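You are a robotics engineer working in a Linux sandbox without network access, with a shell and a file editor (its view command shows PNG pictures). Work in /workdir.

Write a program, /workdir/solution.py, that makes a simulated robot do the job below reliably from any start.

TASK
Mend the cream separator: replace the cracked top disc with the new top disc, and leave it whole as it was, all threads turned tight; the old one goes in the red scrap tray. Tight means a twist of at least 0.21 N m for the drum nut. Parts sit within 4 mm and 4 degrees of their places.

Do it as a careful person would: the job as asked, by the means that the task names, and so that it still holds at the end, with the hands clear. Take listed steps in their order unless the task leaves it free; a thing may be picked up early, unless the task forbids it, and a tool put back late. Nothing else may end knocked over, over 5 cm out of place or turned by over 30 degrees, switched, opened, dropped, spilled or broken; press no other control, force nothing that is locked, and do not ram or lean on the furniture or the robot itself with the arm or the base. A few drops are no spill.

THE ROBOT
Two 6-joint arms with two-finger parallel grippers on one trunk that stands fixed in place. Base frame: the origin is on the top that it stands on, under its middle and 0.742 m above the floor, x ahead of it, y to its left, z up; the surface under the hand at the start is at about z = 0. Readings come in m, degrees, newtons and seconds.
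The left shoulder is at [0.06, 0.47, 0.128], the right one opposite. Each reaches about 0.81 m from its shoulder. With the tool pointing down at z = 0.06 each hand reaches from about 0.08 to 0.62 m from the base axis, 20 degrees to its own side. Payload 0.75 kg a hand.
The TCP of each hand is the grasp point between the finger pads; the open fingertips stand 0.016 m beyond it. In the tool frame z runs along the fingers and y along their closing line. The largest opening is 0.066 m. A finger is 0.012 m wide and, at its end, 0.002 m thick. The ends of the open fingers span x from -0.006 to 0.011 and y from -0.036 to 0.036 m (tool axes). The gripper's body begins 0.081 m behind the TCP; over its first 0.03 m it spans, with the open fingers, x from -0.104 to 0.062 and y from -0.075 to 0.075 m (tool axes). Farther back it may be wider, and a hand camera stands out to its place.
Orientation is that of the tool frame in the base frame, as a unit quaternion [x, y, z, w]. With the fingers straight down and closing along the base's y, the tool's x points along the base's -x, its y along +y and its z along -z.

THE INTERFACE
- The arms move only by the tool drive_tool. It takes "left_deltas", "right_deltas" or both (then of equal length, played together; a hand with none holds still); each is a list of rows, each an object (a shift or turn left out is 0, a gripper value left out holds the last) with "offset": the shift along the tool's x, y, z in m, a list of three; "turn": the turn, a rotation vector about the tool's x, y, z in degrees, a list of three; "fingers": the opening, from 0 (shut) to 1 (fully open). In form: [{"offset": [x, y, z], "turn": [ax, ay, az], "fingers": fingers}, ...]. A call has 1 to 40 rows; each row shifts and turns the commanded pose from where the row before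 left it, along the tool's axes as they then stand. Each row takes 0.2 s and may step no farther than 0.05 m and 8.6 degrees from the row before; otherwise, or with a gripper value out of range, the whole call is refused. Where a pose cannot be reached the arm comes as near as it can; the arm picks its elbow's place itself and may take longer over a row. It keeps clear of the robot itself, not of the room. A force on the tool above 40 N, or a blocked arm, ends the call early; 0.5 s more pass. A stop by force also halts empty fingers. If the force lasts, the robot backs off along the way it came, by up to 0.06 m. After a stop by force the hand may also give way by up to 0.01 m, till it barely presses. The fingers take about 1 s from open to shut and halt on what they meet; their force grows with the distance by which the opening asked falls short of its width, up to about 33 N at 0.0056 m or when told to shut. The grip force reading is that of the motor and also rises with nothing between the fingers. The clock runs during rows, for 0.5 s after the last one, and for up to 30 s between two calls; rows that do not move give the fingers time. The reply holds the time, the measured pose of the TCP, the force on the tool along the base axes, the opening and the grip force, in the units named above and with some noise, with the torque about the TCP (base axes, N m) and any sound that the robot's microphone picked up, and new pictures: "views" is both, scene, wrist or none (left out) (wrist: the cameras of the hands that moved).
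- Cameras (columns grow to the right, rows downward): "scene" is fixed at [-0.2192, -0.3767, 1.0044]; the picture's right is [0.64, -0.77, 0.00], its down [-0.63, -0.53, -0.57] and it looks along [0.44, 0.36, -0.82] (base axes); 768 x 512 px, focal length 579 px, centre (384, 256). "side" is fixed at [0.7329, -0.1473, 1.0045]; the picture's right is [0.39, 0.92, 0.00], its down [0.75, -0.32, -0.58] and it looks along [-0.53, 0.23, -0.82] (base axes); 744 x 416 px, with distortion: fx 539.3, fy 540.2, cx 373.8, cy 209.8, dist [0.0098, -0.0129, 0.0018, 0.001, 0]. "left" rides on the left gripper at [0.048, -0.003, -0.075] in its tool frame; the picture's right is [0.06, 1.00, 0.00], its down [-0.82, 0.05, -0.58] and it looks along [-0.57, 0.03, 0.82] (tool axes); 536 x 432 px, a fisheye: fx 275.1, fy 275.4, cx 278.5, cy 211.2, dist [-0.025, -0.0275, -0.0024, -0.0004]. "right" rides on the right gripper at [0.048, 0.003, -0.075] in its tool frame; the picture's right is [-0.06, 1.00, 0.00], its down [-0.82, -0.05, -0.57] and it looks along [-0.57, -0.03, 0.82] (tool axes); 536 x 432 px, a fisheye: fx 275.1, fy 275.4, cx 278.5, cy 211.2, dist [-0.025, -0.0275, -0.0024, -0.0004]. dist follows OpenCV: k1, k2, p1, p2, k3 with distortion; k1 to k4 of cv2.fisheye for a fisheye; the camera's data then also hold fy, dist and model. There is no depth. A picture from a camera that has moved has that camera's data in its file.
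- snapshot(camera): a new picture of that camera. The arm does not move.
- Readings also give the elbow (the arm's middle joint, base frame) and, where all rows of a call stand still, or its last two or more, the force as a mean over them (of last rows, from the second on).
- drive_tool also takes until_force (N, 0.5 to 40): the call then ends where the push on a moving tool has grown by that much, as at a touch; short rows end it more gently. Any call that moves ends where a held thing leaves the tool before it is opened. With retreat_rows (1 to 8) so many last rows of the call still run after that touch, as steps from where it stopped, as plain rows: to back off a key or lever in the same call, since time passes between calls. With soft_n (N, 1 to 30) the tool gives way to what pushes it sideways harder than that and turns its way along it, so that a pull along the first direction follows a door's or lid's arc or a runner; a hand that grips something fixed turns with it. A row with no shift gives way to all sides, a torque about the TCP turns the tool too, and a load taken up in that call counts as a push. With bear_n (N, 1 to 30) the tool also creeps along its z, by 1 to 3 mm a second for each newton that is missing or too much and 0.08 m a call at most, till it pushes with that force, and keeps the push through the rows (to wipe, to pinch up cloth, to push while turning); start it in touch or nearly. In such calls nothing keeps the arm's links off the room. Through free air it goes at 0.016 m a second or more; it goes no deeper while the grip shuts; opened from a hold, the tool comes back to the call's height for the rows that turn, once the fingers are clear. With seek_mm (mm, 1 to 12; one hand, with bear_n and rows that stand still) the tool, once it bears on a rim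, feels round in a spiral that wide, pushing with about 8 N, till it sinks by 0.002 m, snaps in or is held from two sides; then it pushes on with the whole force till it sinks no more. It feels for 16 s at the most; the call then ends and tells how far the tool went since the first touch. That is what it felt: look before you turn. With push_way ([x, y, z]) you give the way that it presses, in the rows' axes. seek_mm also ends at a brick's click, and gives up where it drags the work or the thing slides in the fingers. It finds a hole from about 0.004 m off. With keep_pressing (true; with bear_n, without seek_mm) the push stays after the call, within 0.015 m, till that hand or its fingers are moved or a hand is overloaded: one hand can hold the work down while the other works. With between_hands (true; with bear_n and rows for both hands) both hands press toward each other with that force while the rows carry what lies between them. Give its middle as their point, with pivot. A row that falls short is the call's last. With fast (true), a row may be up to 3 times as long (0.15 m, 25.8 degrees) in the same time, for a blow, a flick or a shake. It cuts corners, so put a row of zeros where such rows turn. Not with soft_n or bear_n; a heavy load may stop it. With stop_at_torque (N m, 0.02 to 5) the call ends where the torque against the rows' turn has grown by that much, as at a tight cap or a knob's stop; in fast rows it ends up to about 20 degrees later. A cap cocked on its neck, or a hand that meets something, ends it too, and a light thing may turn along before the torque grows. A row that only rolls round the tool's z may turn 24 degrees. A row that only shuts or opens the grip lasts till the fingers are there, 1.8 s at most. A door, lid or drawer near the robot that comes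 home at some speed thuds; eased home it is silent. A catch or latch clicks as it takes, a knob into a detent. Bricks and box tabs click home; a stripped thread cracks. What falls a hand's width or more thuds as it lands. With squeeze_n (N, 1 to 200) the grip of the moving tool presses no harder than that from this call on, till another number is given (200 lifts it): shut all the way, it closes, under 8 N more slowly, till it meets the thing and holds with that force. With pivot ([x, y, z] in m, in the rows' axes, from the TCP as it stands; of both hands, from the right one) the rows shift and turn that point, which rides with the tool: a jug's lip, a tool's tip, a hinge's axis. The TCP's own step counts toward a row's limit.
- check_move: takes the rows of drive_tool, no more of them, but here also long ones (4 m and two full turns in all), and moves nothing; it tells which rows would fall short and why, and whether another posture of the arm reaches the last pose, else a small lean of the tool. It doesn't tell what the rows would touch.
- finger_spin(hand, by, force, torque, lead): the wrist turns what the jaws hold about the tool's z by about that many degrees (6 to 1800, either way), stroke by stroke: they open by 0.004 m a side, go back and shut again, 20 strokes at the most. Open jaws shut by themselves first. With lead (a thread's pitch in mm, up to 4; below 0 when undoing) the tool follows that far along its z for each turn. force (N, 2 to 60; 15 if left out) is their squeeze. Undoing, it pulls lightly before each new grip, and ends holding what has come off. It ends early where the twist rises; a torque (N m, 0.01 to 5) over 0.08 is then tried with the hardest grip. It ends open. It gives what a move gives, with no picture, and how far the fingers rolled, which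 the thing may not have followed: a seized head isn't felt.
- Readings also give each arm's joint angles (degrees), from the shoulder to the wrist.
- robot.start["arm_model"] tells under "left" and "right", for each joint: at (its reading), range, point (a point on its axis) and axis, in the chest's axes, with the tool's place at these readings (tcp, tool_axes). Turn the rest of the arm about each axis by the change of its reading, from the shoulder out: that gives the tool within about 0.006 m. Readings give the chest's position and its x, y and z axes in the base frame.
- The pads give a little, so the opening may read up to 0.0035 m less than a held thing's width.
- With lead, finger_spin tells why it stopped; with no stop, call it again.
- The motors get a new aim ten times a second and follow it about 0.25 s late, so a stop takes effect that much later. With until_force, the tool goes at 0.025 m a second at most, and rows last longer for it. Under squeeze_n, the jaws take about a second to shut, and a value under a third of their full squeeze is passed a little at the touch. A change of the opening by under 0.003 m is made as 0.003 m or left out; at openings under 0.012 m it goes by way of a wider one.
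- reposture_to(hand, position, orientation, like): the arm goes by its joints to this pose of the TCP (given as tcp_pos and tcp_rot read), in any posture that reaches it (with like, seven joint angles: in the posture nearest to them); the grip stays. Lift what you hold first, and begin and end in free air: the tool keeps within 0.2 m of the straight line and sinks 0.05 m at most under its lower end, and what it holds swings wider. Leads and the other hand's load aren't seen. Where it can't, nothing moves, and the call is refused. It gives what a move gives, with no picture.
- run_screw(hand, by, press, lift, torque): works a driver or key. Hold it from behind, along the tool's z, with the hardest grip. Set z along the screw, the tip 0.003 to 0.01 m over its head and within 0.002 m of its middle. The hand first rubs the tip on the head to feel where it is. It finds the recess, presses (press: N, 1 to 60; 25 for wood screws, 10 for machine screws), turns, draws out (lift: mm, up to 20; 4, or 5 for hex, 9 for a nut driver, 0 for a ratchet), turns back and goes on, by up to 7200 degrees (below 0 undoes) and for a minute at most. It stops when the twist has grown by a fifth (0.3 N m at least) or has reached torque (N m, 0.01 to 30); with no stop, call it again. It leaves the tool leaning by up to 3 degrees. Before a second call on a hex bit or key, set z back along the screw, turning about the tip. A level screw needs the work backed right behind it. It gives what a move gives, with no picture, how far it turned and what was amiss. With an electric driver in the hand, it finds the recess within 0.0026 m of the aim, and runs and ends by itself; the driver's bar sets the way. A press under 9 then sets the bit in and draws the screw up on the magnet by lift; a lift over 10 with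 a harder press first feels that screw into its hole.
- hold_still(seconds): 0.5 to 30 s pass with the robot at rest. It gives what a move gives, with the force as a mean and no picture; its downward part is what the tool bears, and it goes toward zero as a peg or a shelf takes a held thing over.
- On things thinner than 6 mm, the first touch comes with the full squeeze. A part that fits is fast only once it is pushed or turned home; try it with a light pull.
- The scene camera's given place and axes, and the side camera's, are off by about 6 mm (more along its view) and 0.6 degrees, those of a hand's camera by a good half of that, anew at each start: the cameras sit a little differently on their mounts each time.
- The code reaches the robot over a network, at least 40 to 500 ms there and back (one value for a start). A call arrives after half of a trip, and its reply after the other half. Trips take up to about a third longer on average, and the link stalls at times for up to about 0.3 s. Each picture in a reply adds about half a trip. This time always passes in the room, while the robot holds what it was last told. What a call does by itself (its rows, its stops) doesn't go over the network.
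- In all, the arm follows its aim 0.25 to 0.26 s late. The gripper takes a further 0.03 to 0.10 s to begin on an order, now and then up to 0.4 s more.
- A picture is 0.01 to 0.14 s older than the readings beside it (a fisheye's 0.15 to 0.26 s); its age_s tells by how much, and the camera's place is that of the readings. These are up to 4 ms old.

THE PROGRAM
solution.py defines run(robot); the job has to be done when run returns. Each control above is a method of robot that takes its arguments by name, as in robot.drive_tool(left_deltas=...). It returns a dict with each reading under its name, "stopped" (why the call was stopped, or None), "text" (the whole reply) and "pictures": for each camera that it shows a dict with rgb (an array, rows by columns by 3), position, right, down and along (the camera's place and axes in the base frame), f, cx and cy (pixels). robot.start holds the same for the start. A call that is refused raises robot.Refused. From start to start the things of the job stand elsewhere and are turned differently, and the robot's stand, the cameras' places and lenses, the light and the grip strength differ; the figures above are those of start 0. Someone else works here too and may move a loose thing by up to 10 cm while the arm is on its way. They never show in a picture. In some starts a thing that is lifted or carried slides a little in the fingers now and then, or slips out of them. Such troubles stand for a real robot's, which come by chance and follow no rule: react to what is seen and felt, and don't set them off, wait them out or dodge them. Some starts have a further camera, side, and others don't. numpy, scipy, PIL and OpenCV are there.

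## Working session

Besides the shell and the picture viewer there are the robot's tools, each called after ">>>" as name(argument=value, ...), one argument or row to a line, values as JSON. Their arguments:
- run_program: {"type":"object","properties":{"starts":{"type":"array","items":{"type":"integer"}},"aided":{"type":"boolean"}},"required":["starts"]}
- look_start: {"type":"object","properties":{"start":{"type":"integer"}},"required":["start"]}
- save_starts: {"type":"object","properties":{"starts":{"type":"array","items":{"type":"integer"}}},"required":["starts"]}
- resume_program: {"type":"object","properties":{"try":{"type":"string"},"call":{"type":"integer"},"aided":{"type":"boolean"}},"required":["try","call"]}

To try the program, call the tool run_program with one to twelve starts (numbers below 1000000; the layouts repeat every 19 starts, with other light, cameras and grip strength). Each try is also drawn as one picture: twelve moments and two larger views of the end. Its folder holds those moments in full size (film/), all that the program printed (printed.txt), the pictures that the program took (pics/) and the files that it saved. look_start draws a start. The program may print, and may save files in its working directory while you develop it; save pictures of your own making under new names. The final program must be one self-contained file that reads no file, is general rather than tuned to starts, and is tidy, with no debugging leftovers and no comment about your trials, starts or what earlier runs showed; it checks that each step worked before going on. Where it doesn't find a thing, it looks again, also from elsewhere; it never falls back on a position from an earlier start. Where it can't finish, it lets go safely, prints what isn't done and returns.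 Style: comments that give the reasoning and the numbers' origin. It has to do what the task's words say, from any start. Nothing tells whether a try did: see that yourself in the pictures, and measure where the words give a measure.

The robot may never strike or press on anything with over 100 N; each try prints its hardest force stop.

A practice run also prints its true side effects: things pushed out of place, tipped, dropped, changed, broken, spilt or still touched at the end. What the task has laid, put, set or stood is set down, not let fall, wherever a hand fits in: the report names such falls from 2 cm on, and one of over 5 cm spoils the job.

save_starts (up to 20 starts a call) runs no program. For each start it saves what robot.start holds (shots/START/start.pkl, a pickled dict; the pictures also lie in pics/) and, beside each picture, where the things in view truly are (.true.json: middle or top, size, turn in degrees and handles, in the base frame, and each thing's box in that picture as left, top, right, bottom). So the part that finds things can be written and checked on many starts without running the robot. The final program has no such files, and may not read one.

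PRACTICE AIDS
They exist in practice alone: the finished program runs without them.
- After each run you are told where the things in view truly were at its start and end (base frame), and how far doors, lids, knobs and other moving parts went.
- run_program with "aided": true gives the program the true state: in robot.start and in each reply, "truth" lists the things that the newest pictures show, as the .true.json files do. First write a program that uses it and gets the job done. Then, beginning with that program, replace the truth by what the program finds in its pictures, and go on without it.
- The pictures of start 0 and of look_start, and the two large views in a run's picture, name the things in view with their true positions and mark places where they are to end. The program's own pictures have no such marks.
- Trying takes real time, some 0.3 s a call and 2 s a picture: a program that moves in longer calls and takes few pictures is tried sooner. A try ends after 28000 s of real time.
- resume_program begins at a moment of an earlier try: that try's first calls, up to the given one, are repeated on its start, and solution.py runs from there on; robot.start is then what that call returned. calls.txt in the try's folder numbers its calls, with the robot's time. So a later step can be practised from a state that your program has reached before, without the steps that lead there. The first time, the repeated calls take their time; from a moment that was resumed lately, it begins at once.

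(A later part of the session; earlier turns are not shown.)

>>> run_program(
  starts=[200001,200002,200003,200004,200005,200006,200007,200008,200009,200010,200011,200012],
)

```text
start 200001: the program ran to its end; ended at 669 s after 437 calls; force stops 0; side effects: none; picture: runs/025_start200001/film.png
truly, at the start (base frame, m): new top disc middle [0.229, 0.048, 0.029], turned 121.0 degrees; skim milk spout middle [0.346, 0.069, 0.102], turned 110.0 degrees; cream spout middle [0.346, 0.021, 0.139], turned -110.0 degrees; milk bowl middle [0.355, 0.045, 0.193], turned -90.0 degrees; scrap top [0.27, -0.25, 0.016], turned -90.0 degrees; red scrap tray middle [0.27, -0.25, 0.026], turned -90.0 degrees; separator leaflet middle [0.627, 0.283, 0.133], turned -89.0 degrees
truly, at the end (base frame, m): new top disc middle [0.354, 0.045, 0.119], turned 127.0 degrees; drum hood middle [0.295, 0.375, 0.033], turned -27.0 degrees; skim milk spout middle [0.254, 0.259, 0.032], turned 120.0 degrees; cream spout middle [0.413, -0.286, 0.036], turned -119.0 degrees; milk bowl middle [0.421, 0.342, 0.05], turned -31.0 degrees; drum nut middle [0.417, 0.138, 0.018], turned 12.0 degrees; cracked top disc middle [0.273, -0.249, 0.033], turned -93.0 degrees; scrap top [0.27, -0.25, 0.016], turned -90.0 degrees; red scrap tray middle [0.27, -0.25, 0.026], turned -90.0 degrees; separator leaflet middle [0.627, 0.283, 0.133], turned -89.0 degrees
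[198] Looking again, since the nut has slipped out of the fingers.
[404] Looking again, since the base doesn't show where it was.
[410] Looking again, since the base doesn't show where it was.
[416] Looking again, since the base doesn't show where it was.
[422] Looking again, since the base doesn't show where it was.
[428] Looking again, since the base doesn't show where it was.
[434] Looking again, since the base doesn't show where it was.
[437] Not done, as these aren't in place: new disc, hood, nut, blue spout, yellow spout, bowl.
calls 437 clock 668.5 real 1061 cpu 122

start 200002: the program ran to its end; ended at 486 s after 286 calls; force stops 0; side effects: none; picture: runs/025_start200002/film.png
truly, at the start (base frame, m): new top disc middle [0.177, -0.13, 0.024], turned 25.0 degrees; skim milk spout middle [0.346, 0.069, 0.102], turned 110.0 degrees; cream spout middle [0.346, 0.021, 0.139], turned -110.0 degrees; milk bowl middle [0.355, 0.045, 0.193], turned -90.0 degrees; scrap top [0.27, -0.25, 0.016], turned -90.0 degrees; red scrap tray middle [0.27, -0.25, 0.026], turned -90.0 degrees
truly, at the end (base frame, m): new top disc middle [0.177, -0.13, 0.024], turned 25.0 degrees; drum hood middle [0.355, 0.045, 0.123], turned -90.0 degrees; skim milk spout middle [0.277, 0.135, 0.06], turned 70.0 degrees; cream spout middle [0.416, -0.265, 0.036], turned -119.0 degrees; milk bowl middle [0.42, 0.346, 0.05], turned -30.0 degrees; drum nut middle [0.355, 0.045, 0.15], turned -90.0 degrees; scrap top [0.27, -0.25, 0.016], turned -90.0 degrees; red scrap tray middle [0.27, -0.25, 0.026], turned -90.0 degrees
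[107] Looking again, since the blue spout has slipped out of the fingers.
[148] Looking again, since the blue spout isn't found.
[182] Looking again, since the blue spout isn't found.
[216] Looking again, since the blue spout isn't found.
[250] Looking again, since the blue spout isn't found.
[284] Looking again, since the blue spout isn't found.
[286] Not done, as these aren't in place: old disc, new disc, nut, blue spout, yellow spout, bowl.
calls 286 clock 485.8 real 798 cpu 203

start 200003: the program ran to its end; ended at 1086 s after 582 calls; force stops 0; side effects: none; picture: runs/025_start200003/film.png
truly, at the start (base frame, m): new top disc middle [0.235, -0.095, 0.029], turned 18.0 degrees; skim milk spout middle [0.346, 0.069, 0.102], turned 110.0 degrees; cream spout middle [0.346, 0.021, 0.139], turned -110.0 degrees; milk bowl middle [0.355, 0.045, 0.193], turned -90.0 degrees; scrap top [0.27, -0.25, 0.016], turned -90.0 degrees; red scrap tray middle [0.27, -0.25, 0.026], turned -90.0 degrees; separator leaflet middle [0.631, 0.27, 0.133], turned -91.0 degrees
truly, at the end (base frame, m): skim milk spout middle [0.347, 0.073, 0.102], turned 110.0 degrees; cream spout middle [0.347, 0.023, 0.139], turned -110.0 degrees; milk bowl middle [0.356, 0.049, 0.193], turned -90.0 degrees; cracked top disc middle [0.27, -0.249, 0.033], turned -91.0 degrees; scrap top [0.27, -0.25, 0.016], turned -90.0 degrees; red scrap tray middle [0.27, -0.25, 0.026], turned -90.0 degrees; separator leaflet middle [0.631, 0.27, 0.133], turned -91.0 degrees
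[582] The separator is mended.
calls 582 clock 1085.8 real 1828 cpu 105

start 200004: the program ran to its end; ended at 1015 s after 631 calls; force stops 0; side effects: none; picture: runs/025_start200004/film.png
truly, at the start (base frame, m): new top disc middle [0.176, -0.189, 0.024], turned -19.0 degrees; skim milk spout middle [0.346, -0.03, 0.102], turned 110.0 degrees; cream spout middle [0.346, -0.079, 0.139], turned -110.0 degrees; milk bowl middle [0.355, -0.055, 0.193], turned -90.0 degrees; scrap top [0.316, -0.266, 0.016], turned -24.0 degrees; red scrap tray middle [0.316, -0.266, 0.026], turned -24.0 degrees; separator base middle [0.355, -0.055, 0.084], turned -90.0 degrees; separator board middle [0.355, -0.055, 0.006], turned -90.0 degrees
truly, at the end (base frame, m): skim milk spout middle [0.345, -0.03, 0.102], turned 110.0 degrees; cream spout middle [0.346, -0.079, 0.139], turned -110.0 degrees; milk bowl middle [0.353, -0.056, 0.193], turned -106.0 degrees; cracked top disc middle [0.317, -0.265, 0.033], turned -120.0 degrees; scrap top [0.316, -0.266, 0.016], turned -24.0 degrees; red scrap tray middle [0.316, -0.266, 0.026], turned -24.0 degrees
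[218] Looking again, since the hood has slipped out of the fingers.
[631] The separator is mended.
calls 631 clock 1015.1 real 1833 cpu 115

start 200005: the program ran to its end; ended at 1021 s after 601 calls; force stops 0; side effects: none; picture: runs/025_start200005/film.png
truly, at the start (base frame, m): new top disc middle [0.18, -0.174, 0.024], turned -36.0 degrees; skim milk spout middle [0.346, -0.03, 0.102], turned 110.0 degrees; cream spout middle [0.346, -0.079, 0.139], turned -110.0 degrees; milk bowl middle [0.355, -0.055, 0.193], turned -90.0 degrees; scrap top [0.27, -0.35, 0.016], turned -90.0 degrees; red scrap tray middle [0.27, -0.35, 0.026], turned -90.0 degrees; separator base middle [0.355, -0.055, 0.084], turned -90.0 degrees; separator board middle [0.355, -0.055, 0.006], turned -90.0 degrees
truly, at the end (base frame, m): drum hood middle [0.356, -0.054, 0.123], turned -119.0 degrees; skim milk spout middle [0.346, -0.03, 0.102], turned 110.0 degrees; cream spout middle [0.347, -0.079, 0.139], turned -110.0 degrees; milk bowl middle [0.355, -0.054, 0.193], turned -90.0 degrees; drum nut middle [0.355, -0.055, 0.15], turned -172.0 degrees; cracked top disc middle [0.271, -0.35, 0.033], turned -124.0 degrees; scrap top [0.27, -0.35, 0.016], turned -90.0 degrees; red scrap tray middle [0.27, -0.35, 0.026], turned -90.0 degrees
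[284] Looking again, since the new disc doesn't show where it was.
[601] The separator is mended.
calls 601 clock 1021.2 real 1720 cpu 111

start 200006: the program ran to its end; ended at 1047 s after 681 calls; force stops 0; side effects: none; picture: runs/025_start200006/film.png
truly, at the start (base frame, m): new top disc middle [0.228, -0.093, 0.029], turned -164.0 degrees; skim milk spout middle [0.346, 0.069, 0.102], turned 110.0 degrees; cream spout middle [0.346, 0.021, 0.139], turned -110.0 degrees; milk bowl middle [0.355, 0.045, 0.193], turned -90.0 degrees; scrap top [0.27, -0.25, 0.016], turned -90.0 degrees; red scrap tray middle [0.27, -0.25, 0.026], turned -90.0 degrees; separator leaflet middle [0.63, 0.321, 0.133], turned -91.0 degrees
truly, at the end (base frame, m): skim milk spout middle [0.346, 0.071, 0.102], turned 110.0 degrees; cream spout middle [0.346, 0.022, 0.139], turned -110.0 degrees; milk bowl middle [0.354, 0.047, 0.193], turned -91.0 degrees; cracked top disc middle [0.27, -0.248, 0.033], turned -94.0 degrees; scrap top [0.27, -0.25, 0.016], turned -90.0 degrees; red scrap tray middle [0.27, -0.25, 0.026], turned -90.0 degrees; separator leaflet middle [0.63, 0.321, 0.133], turned -91.0 degrees
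[681] The separator is mended.
calls 681 clock 1046.8 real 1777 cpu 109

start 200007: the program ran to its end; ended at 1092 s after 642 calls; force stops 0; side effects: none; picture: runs/025_start200007/film.png
truly, at the start (base frame, m): new top disc middle [0.25, -0.122, 0.029], turned 87.0 degrees; skim milk spout middle [0.346, 0.069, 0.102], turned 110.0 degrees; cream spout middle [0.346, 0.021, 0.139], turned -110.0 degrees; milk bowl middle [0.355, 0.045, 0.193], turned -90.0 degrees; scrap top [0.27, -0.25, 0.016], turned -90.0 degrees; red scrap tray middle [0.27, -0.25, 0.026], turned -90.0 degrees; separator leaflet middle [0.634, 0.274, 0.133], turned -90.0 degrees
truly, at the end (base frame, m): skim milk spout middle [0.347, 0.07, 0.102], turned 110.0 degrees; cream spout middle [0.347, 0.022, 0.139], turned -110.0 degrees; milk bowl middle [0.357, 0.044, 0.193], turned -90.0 degrees; cracked top disc middle [0.271, -0.249, 0.033], turned -125.0 degrees; scrap top [0.27, -0.25, 0.016], turned -90.0 degrees; red scrap tray middle [0.27, -0.25, 0.026], turned -90.0 degrees; separator leaflet middle [0.634, 0.274, 0.133], turned -90.0 degrees
[642] The separator is mended.
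calls 642 clock 1091.5 real 1896 cpu 106

start 200008: the program ran to its end; ended at 1018 s after 649 calls; force stops 0; side effects: none; picture: runs/025_start200008/film.png
truly, at the start (base frame, m): new top disc middle [0.206, -0.109, 0.029], turned 54.0 degrees; skim milk spout middle [0.346, -0.031, 0.102], turned 110.0 degrees; cream spout middle [0.346, -0.079, 0.139], turned -110.0 degrees; milk bowl middle [0.355, -0.055, 0.193], turned -90.0 degrees; scrap top [0.27, -0.35, 0.016], turned -90.0 degrees; red scrap tray middle [0.27, -0.35, 0.026], turned -90.0 degrees; separator base middle [0.355, -0.055, 0.084], turned -90.0 degrees; separator board middle [0.355, -0.055, 0.006], turned -90.0 degrees
truly, at the end (base frame, m): drum hood middle [0.355, -0.056, 0.123], turned -91.0 degrees; skim milk spout middle [0.346, -0.031, 0.102], turned 110.0 degrees; cream spout middle [0.347, -0.081, 0.139], turned -110.0 degrees; milk bowl middle [0.44, -0.352, 0.05], turned -151.0 degrees; drum nut middle [0.355, -0.056, 0.15], turned 179.0 degrees; cracked top disc middle [0.271, -0.351, 0.033], turned -126.0 degrees; scrap top [0.27, -0.35, 0.016], turned -90.0 degrees; red scrap tray middle [0.27, -0.35, 0.026], turned -90.0 degrees
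[612] Looking again, since the base doesn't show where it was.
[617] Looking again, since the base doesn't show where it was.
[623] Looking again, since the base doesn't show where it was.
[628] Looking again, since the base doesn't show where it was.
[633] Looking again, since the base doesn't show where it was.
[639] Looking again, since the base doesn't show where it was.
[649] Not done, as these aren't in place: bowl.
calls 649 clock 1017.7 real 1785 cpu 113

start 200009: the program ran to its end; ended at 921 s after 606 calls; force stops 0; side effects: none; picture: runs/025_start200009/film.png
truly, at the start (base frame, m): new top disc middle [0.232, -0.192, 0.029], turned -169.0 degrees; skim milk spout middle [0.346, -0.031, 0.102], turned 110.0 degrees; cream spout middle [0.346, -0.079, 0.139], turned -110.0 degrees; milk bowl middle [0.355, -0.055, 0.193], turned -90.0 degrees; scrap top [0.27, -0.35, 0.016], turned -90.0 degrees; red scrap tray middle [0.27, -0.35, 0.026], turned -90.0 degrees; separator base middle [0.355, -0.055, 0.084], turned -90.0 degrees
truly, at the end (base frame, m): drum hood middle [0.355, -0.056, 0.123], turned -91.0 degrees; skim milk spout middle [0.346, -0.031, 0.102], turned 110.0 degrees; cream spout middle [0.347, -0.08, 0.139], turned -110.0 degrees; milk bowl middle [0.355, -0.055, 0.193], turned -90.0 degrees; drum nut middle [0.355, -0.055, 0.15], turned 107.0 degrees; cracked top disc middle [0.27, -0.35, 0.033], turned -126.0 degrees; scrap top [0.27, -0.35, 0.016], turned -90.0 degrees; red scrap tray middle [0.27, -0.35, 0.026], turned -90.0 degrees
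[606] The separator is mended.
calls 606 clock 920.7 real 1596 cpu 116

start 200010: the program ran to its end; ended at 1132 s after 603 calls; force stops 0; side effects: none; picture: runs/025_start200010/film.png
truly, at the start (base frame, m): new top disc middle [0.204, -0.11, 0.029], turned 123.0 degrees; skim milk spout middle [0.346, 0.069, 0.102], turned 110.0 degrees; cream spout middle [0.346, 0.021, 0.139], turned -110.0 degrees; milk bowl middle [0.355, 0.045, 0.193], turned -90.0 degrees; scrap top [0.27, -0.25, 0.016], turned -90.0 degrees; red scrap tray middle [0.27, -0.25, 0.026], turned -90.0 degrees; separator leaflet middle [0.625, 0.265, 0.133], turned -90.0 degrees
truly, at the end (base frame, m): skim milk spout middle [0.346, 0.069, 0.102], turned 110.0 degrees; cream spout middle [0.346, 0.02, 0.139], turned -109.0 degrees; milk bowl middle [0.355, 0.046, 0.193], turned -90.0 degrees; cracked top disc middle [0.268, -0.249, 0.033], turned -94.0 degrees; scrap top [0.27, -0.25, 0.016], turned -90.0 degrees; red scrap tray middle [0.27, -0.25, 0.026], turned -90.0 degrees; separator leaflet middle [0.625, 0.265, 0.133], turned -90.0 degrees
[603] The separator is mended.
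calls 603 clock 1131.9 real 1924 cpu 103

start 200011: the program ran to its end; ended at 939 s after 617 calls; force stops 0; side effects: none; picture: runs/025_start200011/film.png
truly, at the start (base frame, m): new top disc middle [0.253, -0.141, 0.029], turned 93.0 degrees; skim milk spout middle [0.346, 0.069, 0.102], turned 110.0 degrees; cream spout middle [0.346, 0.021, 0.139], turned -110.0 degrees; milk bowl middle [0.355, 0.045, 0.193], turned -90.0 degrees; scrap top [0.27, -0.25, 0.016], turned -90.0 degrees; red scrap tray middle [0.27, -0.25, 0.026], turned -90.0 degrees; separator base middle [0.355, 0.045, 0.084], turned -90.0 degrees; separator board middle [0.355, 0.045, 0.006], turned -90.0 degrees
truly, at the end (base frame, m): skim milk spout middle [0.346, 0.071, 0.102], turned 110.0 degrees; cream spout middle [0.346, 0.022, 0.139], turned -110.0 degrees; milk bowl middle [0.354, 0.047, 0.193], turned -90.0 degrees; cracked top disc middle [0.271, -0.249, 0.033], turned -124.0 degrees; scrap top [0.27, -0.25, 0.016], turned -90.0 degrees; red scrap tray middle [0.27, -0.25, 0.026], turned -90.0 degrees; separator leaflet middle [0.627, 0.26, 0.133], turned -90.0 degrees
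[617] The separator is mended.
calls 617 clock 939.0 real 1660 cpu 102

start 200012: the program ran to its end; ended at 1023 s after 669 calls; force stops 1, the hardest at 40 N; side effects: none; picture: runs/025_start200012/film.png
truly, at the start (base frame, m): new top disc middle [0.329, -0.228, 0.029], turned -88.0 degrees; skim milk spout middle [0.346, -0.031, 0.102], turned 110.0 degrees; cream spout middle [0.346, -0.079, 0.139], turned -110.0 degrees; milk bowl middle [0.355, -0.055, 0.193], turned -90.0 degrees; scrap top [0.27, -0.35, 0.016], turned -90.0 degrees; red scrap tray middle [0.27, -0.35, 0.026], turned -90.0 degrees; separator base middle [0.355, -0.055, 0.084], turned -90.0 degrees
truly, at the end (base frame, m): drum hood middle [0.355, -0.054, 0.123], turned -71.0 degrees; skim milk spout middle [0.346, -0.031, 0.102], turned 110.0 degrees; cream spout middle [0.346, -0.079, 0.139], turned -109.0 degrees; milk bowl middle [0.355, -0.054, 0.193], turned -90.0 degrees; drum nut middle [0.355, -0.054, 0.15], turned -142.0 degrees; cracked top disc middle [0.273, -0.351, 0.033], turned -124.0 degrees; scrap top [0.27, -0.35, 0.016], turned -90.0 degrees; red scrap tray middle [0.27, -0.35, 0.026], turned -90.0 degrees
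[669] The separator is mended.
calls 669 clock 1023.1 real 1758 cpu 118
```

```bash
cd /workdir; cat dev/lg.sh; sh dev/lg.sh runs/025_start200001 385 412 220; echo; sh dev/lg.sh runs/025_start200008 596 620 220
```

```text
#!/bin/sh
# lg.sh run from to : log lines between two call numbers
awk -v a=$2 -v b=$3 '{ if ($1 ~ /^[0-9]+$/) n=$1; else if ($1=="==") n=$2; if (n>=a && n<=b) print }' /workdir/runs/$1/log.txt | sed -E 's/ T \[[^]]*\]//; s/  +/ /g' | cut -c1-${4:-230}
awk: fatal: cannot open file `/workdir/runs/runs/025_start200001/log.txt' for reading: No such file or directory
awk: fatal: cannot open file `/workdir/runs/runs/025_start200008/log.txt' for reading: No such file or directory
```

```bash
cd /workdir; sh dev/lg.sh 025_start200001 380 412 220; echo; sh dev/lg.sh 025_start200008 596 620 220
```

```text
 381 575s l 4 d [ -5.9 2.3 -19. ] [-1. -0.5 -0.1] -> [356.9 41.2 158.2] F [-1.0, 1.5, -2.8] op 37.4 32.5 j -36.0 
 see hand True 29/0.72/n270/z0.2 hood [355.5 43.9 120.5] tilt 0.6 yaw 0.2 
 see hand True 24/0.60/n148/z0.9 24/0.60/n148/z0.8 24/0.60/n148/z0.8 base [355. 43.3 12.5] tilt 0.3 yaw -0.1 
 see hand False 3/0.72/n8/z1.1 PIPE yellow spout [ 425.3 -267.9 13.4] tilt 0.2 yaw -119.8 seat -109.9
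 held rel aim [ 1.1 0.5 107.9] [0.1 0.8 0.2]
 == 382 travel left 
 383 578s l 5 d [-12. 3. -58.9] [-0.1 -0. -0.7] -> [356.6 41.4 226.8] F [-3.0, 2.6, -2.7] op 37.4 32.9 j -34.5 
 384 579s l 4 d [-0.7 0.8 5.2] [ 0.7 0.4 -0.5] {'until_force': 10} -> [357.4 39.5 222.4] F [-2.3, 4.1, -2.4] op 37.4 32.1 j -34.0 
 385 580s l 2 d [ 0.9 -1.5 8.4] [-0.2 -0.3 0.9] -> [358.2 37.4 212.2] F [1.3, -1.6, 0.5] op 37.4 32.2 j -34.8 
 == 385 put left hood board 
 == 385 bring left hood board 
 == 385 travel left 
 386 584s l 15 d [312.1 83.4 -58. ] [-12.5 2.1 -58.2] -> [296. 373.2 216.6] F [1.7, -0.4, -0.6] op 37.4 32.1 j -5.7 
 see hand True 34/0.81/n268/z0.6 hood [289.9 370.5 174.6] tilt 0.9 yaw 59.7 
 see hand True 4/0.55/n17/z1.2 base [354.5 43.7 12.5] tilt 0.3 yaw -0.0 
 see hand True 9/0.66/n31/z1.3 tray [ 267.9 -252.9 11.4] tilt 0.1 yaw 89.1 
 see hand True 22/0.64/n310/z2.4 blue spout [265. 234.7 11.8] tilt 0.4 yaw 119.5 
 see hand True 8/0.51/n59/z1.2 bowl [419.4 340.9 12.7] tilt 0.6 yaw 59.9 
 see hand True 9/0.79/n21/z0.2 PIPE blue spout [264.8 234.6 11.8] tilt 0.4 yaw 119.5 seat 109.9
 held rel aim [-64.8 329.2 174.4] [-0.6 0.2 59.7]
 missing False 20/0.63/n92/z0.5 28/0.73/n119/z0.5 base [354.4 43.9 12.5] tilt 0.3 yaw -0.1
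 missing False 34/0.79/n106/z0.8 34/0.75/n135/z1.9 tray [ 267.8 -252.7 11.3] tilt 0.1 yaw 89.1
 missing False -inf/0.00/n0/z0.0 11/0.92/n21/z0.2 nut [416.2 136.8 11.8] tilt 0.0 yaw -57.2
 missing False -inf/0.00/n0/z0.0 26/0.78/n128/z0.5 blue spout [264.8 234.6 11.8] tilt 0.4 yaw 119.5
 missing False 27/0.82/n114/z0.5 33/0.84/n190/z0.3 yellow spout [ 425.3 -267.9 13.4] tilt 0.2 yaw -119.9
 missing False 19/0.75/n77/z1.4 23/0.77/n110/z0.9 bowl [419.4 340.9 12.7] tilt 0.6 yaw 59.9
 see fixed True 6/0.79/n12/z0.3 PIPE yellow spout [ 425.4 -267.9 13.4] tilt 0.2 yaw -119.8 seat -109.9
 see fixed True 13/0.87/n28/z0.3 PIPE yellow spout [ 425.3 -268. 13.4] tilt 0.2 yaw -119.9 seat -109.9
 390 588s l 6 d [ 30.9 -10.6 128.4] [0.3 0.3 1.3] -> [294. 370.6 87.8] F [0.0, 0.6, -0.4] op 37.4 32.5 j -5.3 
 == 390 align left board 
 391 590s l 10 d [ 4. -1.1 16.3] [0.1 0.7 0.8] {'until_force': 10} -> [294. 369.4 71.6] F [-0.9, -0.4, 0.7] op 37.4 32.0 j -6.1 
 see hand True 27/0.69/n269/z0.3 hood [290. 369.7 29.5] tilt 0.5 yaw 59.3 
 see hand True 30/0.78/n210/z1.2 blue spout [265. 234.9 11.8] tilt 0.4 yaw 119.5 
 see hand True 11/0.48/n175/z1.7 bowl [419.8 341.1 13. ] tilt 0.5 yaw 59.9 
 see hand True 18/0.79/n56/z0.5 PIPE blue spout [264.9 235. 11.7] tilt 0.4 yaw 119.6 seat 109.9
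 held rel aim [-65.4 327. 28.7] [ 0.1 -0.2 59.3]
 miss [ 0.1 1.8 -1.7] 0.7 deg True
 393 593s l 6 d [2.8 1.1 8.4] [ 0.1 0.1 -0.6] {'until_force': 10} -> [293.6 370.9 61.9] F [0.2, -0.6, 0.3] op 37.3 32.2 j -5.6 
 394 594s l 5 d [ 1.1 -0.3 7.6] [ 0.3 -0.3 0.1] {'until_force': 10} -> [294.4 370.2 54.8] F [-1.5, 0.4, 1.8] op 37.3 32.4 j -6.3 
 lower left 0.6
 == 394 let_go left hood board 
 395 596s l 2 d [0 0 0] [0 0 0] 0.8484848484848485 -> [294.4 370.1 54.6] F [-1.1, 0.0, 1.2] op 56.3 0.0 j -6.7 
 == 395 travel left 
 396 598s l 9 d [ -33.1 10.7 -136.5] [-1.1 0.1 -1.5] -> [295.1 374.5 189.6] F [-0.2, -0.1, -1.8] op 56.3 0.0 j -5.5 
 397 599s l 2 d [-2.7 -0.6 -1. ] [-0. -1.1 0.1] -> [297.3 372.8 192.4] F [1.1, -0.5, -0.3] op 56.3 0.0 j -5.3 
 see hand True 18/0.64/n160/z2.6 20/0.65/n160/z1.2 21/0.65/n160/z1.0 hood [293.7 373.1 12. ] tilt 0.4 yaw 59.6 
 see hand True 10/0.81/n23/z0.2 PIPE blue spout [265. 235. 11.7] tilt 0.4 yaw 119.6 seat 109.9
 see hand True 21/0.65/n160/z0.6 hood [293.7 373.3 12. ] tilt 0.4 yaw 59.6 
 == 398 take_stock
 == 398 go_home left
 == 398 travel left 
 399 602s l 6 d [ 18.6 60.4 -105.8] [ -2.7 14.2 -21.8] -> [283.8 436.6 299.1] F [-2.1, 0.3, -1.3] op 56.3 0.0 j 2.3 
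 == 399 go_home right
 missing False 17/0.59/n80/z0.5 28/0.73/n119/z0.5 base [354.7 43.9 12.5] tilt 0.3 yaw -0.1
 missing False 33/0.78/n106/z0.8 34/0.75/n135/z1.9 tray [ 267.9 -252.6 11.3] tilt 0.1 yaw 89.1
 missing False 17/0.78/n56/z1.0 18/0.89/n43/z0.4 hood [293.7 373.3 12. ] tilt 0.4 yaw 59.6
 missing False -inf/0.00/n0/z0.0 11/0.92/n21/z0.2 nut [416.4 137. 11.8] tilt 0.0 yaw -57.3
 missing False -inf/0.00/n0/z0.0 26/0.78/n127/z0.5 blue spout [265. 235. 11.7] tilt 0.4 yaw 119.6
 missing False 27/0.82/n114/z0.6 33/0.84/n190/z0.3 yellow spout [ 425.5 -267.8 13.4] tilt 0.2 yaw -119.9
 missing False 21/0.76/n87/z1.4 24/0.77/n110/z0.9 bowl [420. 341. 13.] tilt 0.5 yaw 59.9
 see fixed True 6/0.79/n12/z0.2 PIPE yellow spout [ 425.5 -267.8 13.4] tilt 0.2 yaw -119.9 seat -109.9
 see fixed True 13/0.87/n28/z0.2 PIPE yellow spout [ 425.5 -267.9 13.4] tilt 0.2 yaw -119.9 seat -109.9
 STOCK ['new disc'] new disc [-7.3 4.4 -1.9] [-3.2 5.8 -1. ]
 == 401 advance new disc hood nut blue spout yellow spout bowl
 == 401 transfer new disc 
 == 401 fetch new disc 
 == 401 pick left new disc 
 == 401 reach left new disc 
 402 604s l 2 d [0 0 0] [0 0 0] 0.6969696969696969 -> [283.9 436.6 299.4] F [-0.8, 0.0, -0.4] op 46.3 0.0 j 2.5 
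 == 402 travel left 
 403 608s l 15 d [-268.4 -253.8 147. ] [ 10.5 -11.5 51.6] -> [356.4 52. 181.7] F [-1.8, 2.9, -1.1] op 46.3 0.1 j -6.6 
 see hand False 8/0.37/n334/z1.6 8/0.37/n334/z1.7 8/0.37/n334/z1.7 base [354.7 43.9 12.5] tilt 0.3 yaw -0.1 
 new disc [346.9 48.4 100.6] tilt 6.4 yaw -1.7
>>> Looking again, since the base doesn't show where it was.
 == 404 take_stock
 == 404 go_home left
 == 404 travel left 
 405 612s l 15 d [ 282.2 236.2 -149.5] [ -9.7 11.7 -51.5] -> [287.8 435.1 290. ] F [0.5, -0.1, 0.5] op 46.3 0.1 j 2.2 
 == 405 go_home right
 missing False 17/0.60/n77/z0.6 28/0.73/n121/z0.4 base [354.7 43.9 12.5] tilt 0.3 yaw -0.1
 missing False 33/0.78/n106/z0.8 34/0.75/n135/z1.9 tray [ 267.9 -252.6 11.3] tilt 0.1 yaw 89.1
 missing False 17/0.78/n56/z1.0 18/0.89/n43/z0.4 hood [293.6 373.3 12. ] tilt 0.4 yaw 59.6
 missing False -inf/0.00/n0/z0.0 11/0.92/n21/z0.2 nut [416.3 137. 11.8] tilt 0.0 yaw -57.3
 missing False -inf/0.00/n0/z0.0 26/0.79/n128/z0.5 blue spout [265. 235. 11.7] tilt 0.4 yaw 119.6
 missing False 27/0.82/n114/z0.6 33/0.84/n190/z0.3 yellow spout [ 425.5 -267.9 13.4] tilt 0.2 yaw -119.9
 missing False 20/0.76/n87/z1.4 24/0.78/n111/z0.9 bowl [420. 341. 13.] tilt 0.5 yaw 59.9
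 see fixed True 6/0.82/n12/z0.2 PIPE yellow spout [ 425.5 -267.9 13.4] tilt 0.2 yaw -119.9 seat -109.9
 see fixed True 13/0.86/n28/z0.2 PIPE yellow spout [ 425.5 -267.9 13.4] tilt 0.2 yaw -120.0 seat -109.9
 STOCK ['new disc'] new disc [-7.3 4.4 -1.9] [-3.2 5.8 -1. ]
 == 407 advance new disc hood nut blue spout yellow spout bowl
 == 407 transfer new disc 
 == 407 fetch new disc 
 == 407 pick left new disc 
 == 407 reach left new disc 
 408 615s l 2 d [0 0 0] [0 0 0] 0.6969696969696969 -> [287.7 435.2 290.3] F [-0.2, -0.2, -0.1] op 46.3 0.0 j 2.2 
 == 408 travel left 
 409 619s l 15 d [-266. -254.9 137.7] [ 9.6 -12.1 51.4] -> [356.2 50.9 186.2] F [-2.2, 2.8, -1.2] op 46.3 0.0 j -6.4 
 see hand False 11/0.39/n329/z0.7 11/0.40/n326/z0.8 11/0.39/n328/z1.0 base [354.7 43.9 12.5] tilt 0.3 yaw -0.1 
 new disc [346.9 48.4 100.6] tilt 6.4 yaw -1.7
>>> Looking again, since the base doesn't show where it was.
 == 410 take_stock
 == 410 go_home left
 == 410 travel left 
 411 624s l 15 d [ 282.3 237.5 -147.2] [ -9.9 12.1 -51.4] -> [287.5 436.7 292.4] F [-0.1, -0.1, -0.6] op 46.3 0.0 j 2.1 
 == 411 go_home right
 missing False 17/0.59/n80/z0.5 28/0.73/n119/z0.5 base [354.7 43.9 12.5] tilt 0.3 yaw -0.1
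 missing False 33/0.78/n106/z0.8 34/0.74/n135/z1.9 tray [ 267.9 -252.7 11.3] tilt 0.1 yaw 89.1
 missing False 17/0.78/n56/z1.0 18/0.89/n43/z0.4 hood [293.6 373.2 12. ] tilt 0.4 yaw 59.6
 missing False -inf/0.00/n0/z0.0 11/0.92/n21/z0.2 nut [416.3 137. 11.8] tilt 0.0 yaw -57.3
 missing False -inf/0.00/n0/z0.0 27/0.79/n128/z0.5 blue spout [265. 234.9 11.7] tilt 0.4 yaw 119.6
 missing False 27/0.82/n114/z0.6 33/0.84/n190/z0.3 yellow spout [ 425.5 -267.9 13.4] tilt 0.2 yaw -120.0
 missing False 20/0.76/n87/z1.4 24/0.78/n110/z0.9 bowl [419.9 341. 13. ] tilt 0.5 yaw 59.9
 see fixed True 6/0.80/n12/z0.2 PIPE yellow spout [ 425.5 -267.9 13.4] tilt 0.2 yaw -120.0 seat -109.9
 see fixed True 12/0.87/n26/z0.2 PIPE yellow spout [ 425.5 -268. 13.4] tilt 0.2 yaw -120.0 seat -109.9
 STOCK ['new disc'] new disc [-7.3 4.4 -1.9] [-3.2 5.8 -1. ]

 596 924s r 2 d [0 0 0] [0 0 0] 0.3333333333333333 -> [ 276.6 -433.7 293.9] F [-0.1, 1.6, 0.9] op 20.5 0.1 j -3.7 
 == 596 travel right 
 597 926s r 9 d [-96.1 32.5 106.9] [-5.9 -4.2 53.8] -> [ 385.6 -412.4 199.7] F [-0.7, 0.4, 0.3] op 20.5 0.0 j 46.5 
 see hand True 31/0.76/n289/z1.2 bowl [ 440.4 -359.2 13.6] tilt 0.3 yaw -59.4 
 599 928s r 3 d [-0. -7.5 45.3] [0.1 0.1 0.6] -> [ 388. -412.1 155.8] F [0.2, -0.4, 2.0] op 20.5 0.0 j 46.7 
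 see hand True 32/0.76/n289/z0.5 bowl [ 440.5 -359.2 13.6] tilt 0.4 yaw -59.4 
 == 600 align right bowl 
 601 933s r 21 d [ 1.7 -8.2 38.6] [ 0.4 0.3 -0.6] {'until_force': 10} -> [ 385.6 -413. 116.4] F [0.9, -0.4, 1.2] op 20.5 0.2 j 45.2 
 see hand True 29/0.71/n296/z0.7 bowl [ 440.5 -359. 13.6] tilt 0.4 yaw -59.4 
 miss [ 0.7 0.4 -2.7] 0.1 deg True
 603 936s r 13 d [ 0.2 -3. 23.3] [-0.1 0. -0.1] {'until_force': 10} -> [ 385.8 -413.1 93.6] F [0.2, -0.5, 0.9] op 20.5 0.0 j 44.7 
 604 938s r 6 d [ 0.4 -0.9 8.8] [-0.1 0. -0.1] {'until_force': 10} -> [ 386.7 -412.9 84.4] F [0.7, 1.0, 1.2] op 20.5 0.1 j 44.4 
 lower left -0.3
 == 604 align right bowl 
 see hand True 23/0.65/n214/z0.8 23/0.66/n213/z0.5 23/0.65/n214/z0.4 bowl [ 440.7 -359.1 13.6] tilt 0.4 yaw -59.4 
 miss [-0.5 0.6 -0.7] 0.1 deg True
 == 605 shut right bowl
 606 940s r 2 d [0 0 0] [0 0 0] 0.0 -> [ 385.9 -413.1 82.9] F [-0.7, -0.1, -0.3] op 1.6 33.3 j 44.2 
 == 606 take_up right bowl
 == 606 lift right bowl board
 607 942s r 5 d [ -0.6 4.8 -29.4] [ 0. -0. 0.] -> [ 381.5 -412.9 101.5] F [0.1, 0.3, -3.4] op 1.6 33.0 j 44.9 
 see hand True 9/0.47/n152/z2.2 10/0.49/n165/z2.2 bowl [ 437.5 -354.6 34.4] tilt 2.7 yaw -59.5 
 == 608 travel right 
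 609 945s r 9 d [ -0.1 21.6 -149.8] [-0. -0. 0.1] -> [ 382.8 -412.3 253.1] F [0.7, -0.4, -3.3] op 1.6 33.0 j 47.9 
 610 946s r 2 d [-3.7 0.5 1.3] [ 2.5 -1.5 0.1] -> [ 383.9 -415.4 257.8] F [-2.7, -0.6, -3.7] op 1.6 32.6 j 49.6 
 == 610 put right bowl 
 == 610 bring right bowl 
 == 610 travel right 
 611 949s r 12 d [ 64.1 264.7 26. ] [ -1.1 6.1 -59.1] -> [ 380. -131.6 252.6] F [-2.5, -3.7, -3.5] op 1.6 33.2 j 28.4 
 see hand True 16/0.55/n151/z0.7 31/0.86/n152/z1.5 bowl [363.2 -64.4 182.4] tilt 0.6 yaw 0.4 
 held rel aim [ 2.4 -7. 27.1] [ 0.5 -0.3 0.7]
>>> Looking again, since the base doesn't show where it was.
 == 612 take_stock
 == 612 go_home left
 == 612 go_home right
 == 612 travel right 
 613 952s r 12 d [ 195.3 -247.3 -54.9] [4.5 1.3 4.9] -> [ 282.8 -427.9 291.7] F [2.5, -0.1, -0.8] op 1.6 32.5 j -2.7 
 missing False 89/0.79/n382/z0.6 47/0.67/n188/z0.5 base [361.5 -57.8 12.3] tilt 0.3 yaw -0.3
 missing False 42/0.82/n144/z1.2 30/0.79/n86/z0.7 tray [ 273.9 -353.1 11.5] tilt 0.1 yaw 89.9
 see fixed True 14/0.88/n31/z0.2 PIPE blue spout [361.3 -58.3 81.6] tilt 0.3 yaw 110.2 rel [-0.8 0.2 -0.7] [0. 0.1 0.5] seat 109.7
 see fixed True 9/0.90/n18/z1.0 PIPE yellow spout [361.3 -58.1 115. ] tilt 0.4 yaw -110.4 rel [ 0.7 0.4 -0.3] [ 0. -0.2 -0.2] seat -110.2
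 see fixed True 8/0.72/n21/z0.4 PIPE blue spout [361.4 -58.3 81.6] tilt 0.3 yaw 110.2 rel [-0.7 0.2 -0.7] [0. 0.1 0.6] seat 109.7
 see fixed True 5/0.73/n12/z0.6 PIPE yellow spout [361.4 -58.2 114.9] tilt 0.4 yaw -110.5 rel [ 0.6 0.4 -0.4] [ 0. -0.2 -0.3] seat -110.2
 STOCK ['bowl'] new disc [ 0.7 -0.4 -0.3] [ -0. 0. -15.1] | hood [ 0.1 -0.5 -0.6] [-0.2 0. -0.4] | nut [-0.2 0.4 -0.5] [ 0.3 -0.2 0. ] | blue spout [-0.7 0.2 -0.7] [0. 0.1 0.6] | yellow spout [ 0.6 0.4 -0.4] [ 0. -0.2 -0
 == 615 advance bowl
 == 615 transfer bowl 
 == 615 fetch bowl 
 == 615 put right bowl 
 == 615 bring right bowl 
 == 615 travel right 
 616 956s r 12 d [-186.5 255.3 51. ] [-3.1 -0.6 -3.9] -> [ 373.2 -128.6 247.7] F [-3.3, -2.7, -3.9] op 1.6 33.0 j 30.3 
 see hand True 30/0.82/n156/z0.1 bowl [357.1 -62.8 176.1] tilt 1.0 yaw -0.5 
 held rel aim [-3.8 -5.5 20.8] [-0.8 0. -0.2]
>>> Looking again, since the base doesn't show where it was.
 == 617 take_stock
 == 617 go_home left
 == 617 go_home right
 == 617 travel right 
 618 957s r 2 d [-0.2 0.6 -9.8] [-0. 0. 0.] -> [ 373.1 -128.6 257.5] F [-3.7, -3.9, -3.9] op 1.6 33.0 j 30.4 
 619 960s r 12 d [ 188.9 -254.2 -45.9] [3.3 0.6 4. ] -> [ 281.9 -429.3 295.9] F [2.6, 0.3, 0.3] op 1.6 33.0 j -2.7 
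 missing False 88/0.79/n383/z0.6 48/0.68/n188/z0.5 base [361.7 -57.7 12.3] tilt 0.3 yaw -0.3
 missing False 42/0.82/n144/z1.2 30/0.79/n86/z0.7 tray [ 274. -353.2 11.5] tilt 0.1 yaw 89.9
 see fixed True 14/0.88/n31/z0.1 PIPE blue spout [361.4 -58.3 81.6] tilt 0.3 yaw 110.2 rel [-0.7 0.2 -0.7] [0. 0.1 0.6] seat 109.7
 see fixed True 10/0.90/n18/z0.5 PIPE yellow spout [361.4 -58.1 114.9] tilt 0.4 yaw -110.4 rel [ 0.6 0.4 -0.4] [ 0. -0.2 -0.2] seat -110.2
 see fixed True 8/0.72/n21/z0.4 PIPE blue spout [361.5 -58.3 81.6] tilt 0.3 yaw 110.3 rel [-0.7 0.2 -0.7] [0. 0.1 0.6] seat 109.7
 see fixed True 5/0.73/n12/z0.5 PIPE yellow spout [361.5 -58.1 114.9] tilt 0.4 yaw -110.5 rel [ 0.6 0.4 -0.4] [ 0. -0.2 -0.3] seat -110.2
 STOCK ['bowl'] new disc [ 0.7 -0.4 -0.3] [ -0. 0. -15.1] | hood [ 0.1 -0.5 -0.6] [-0.2 0. -0.4] | nut [-0.2 0.4 -0.5] [ 0.3 -0.2 0. ] | blue spout [-0.7 0.2 -0.7] [0. 0.1 0.6] | yellow spout [ 0.6 0.4 -0.4] [ 0. -0.2 -0
```

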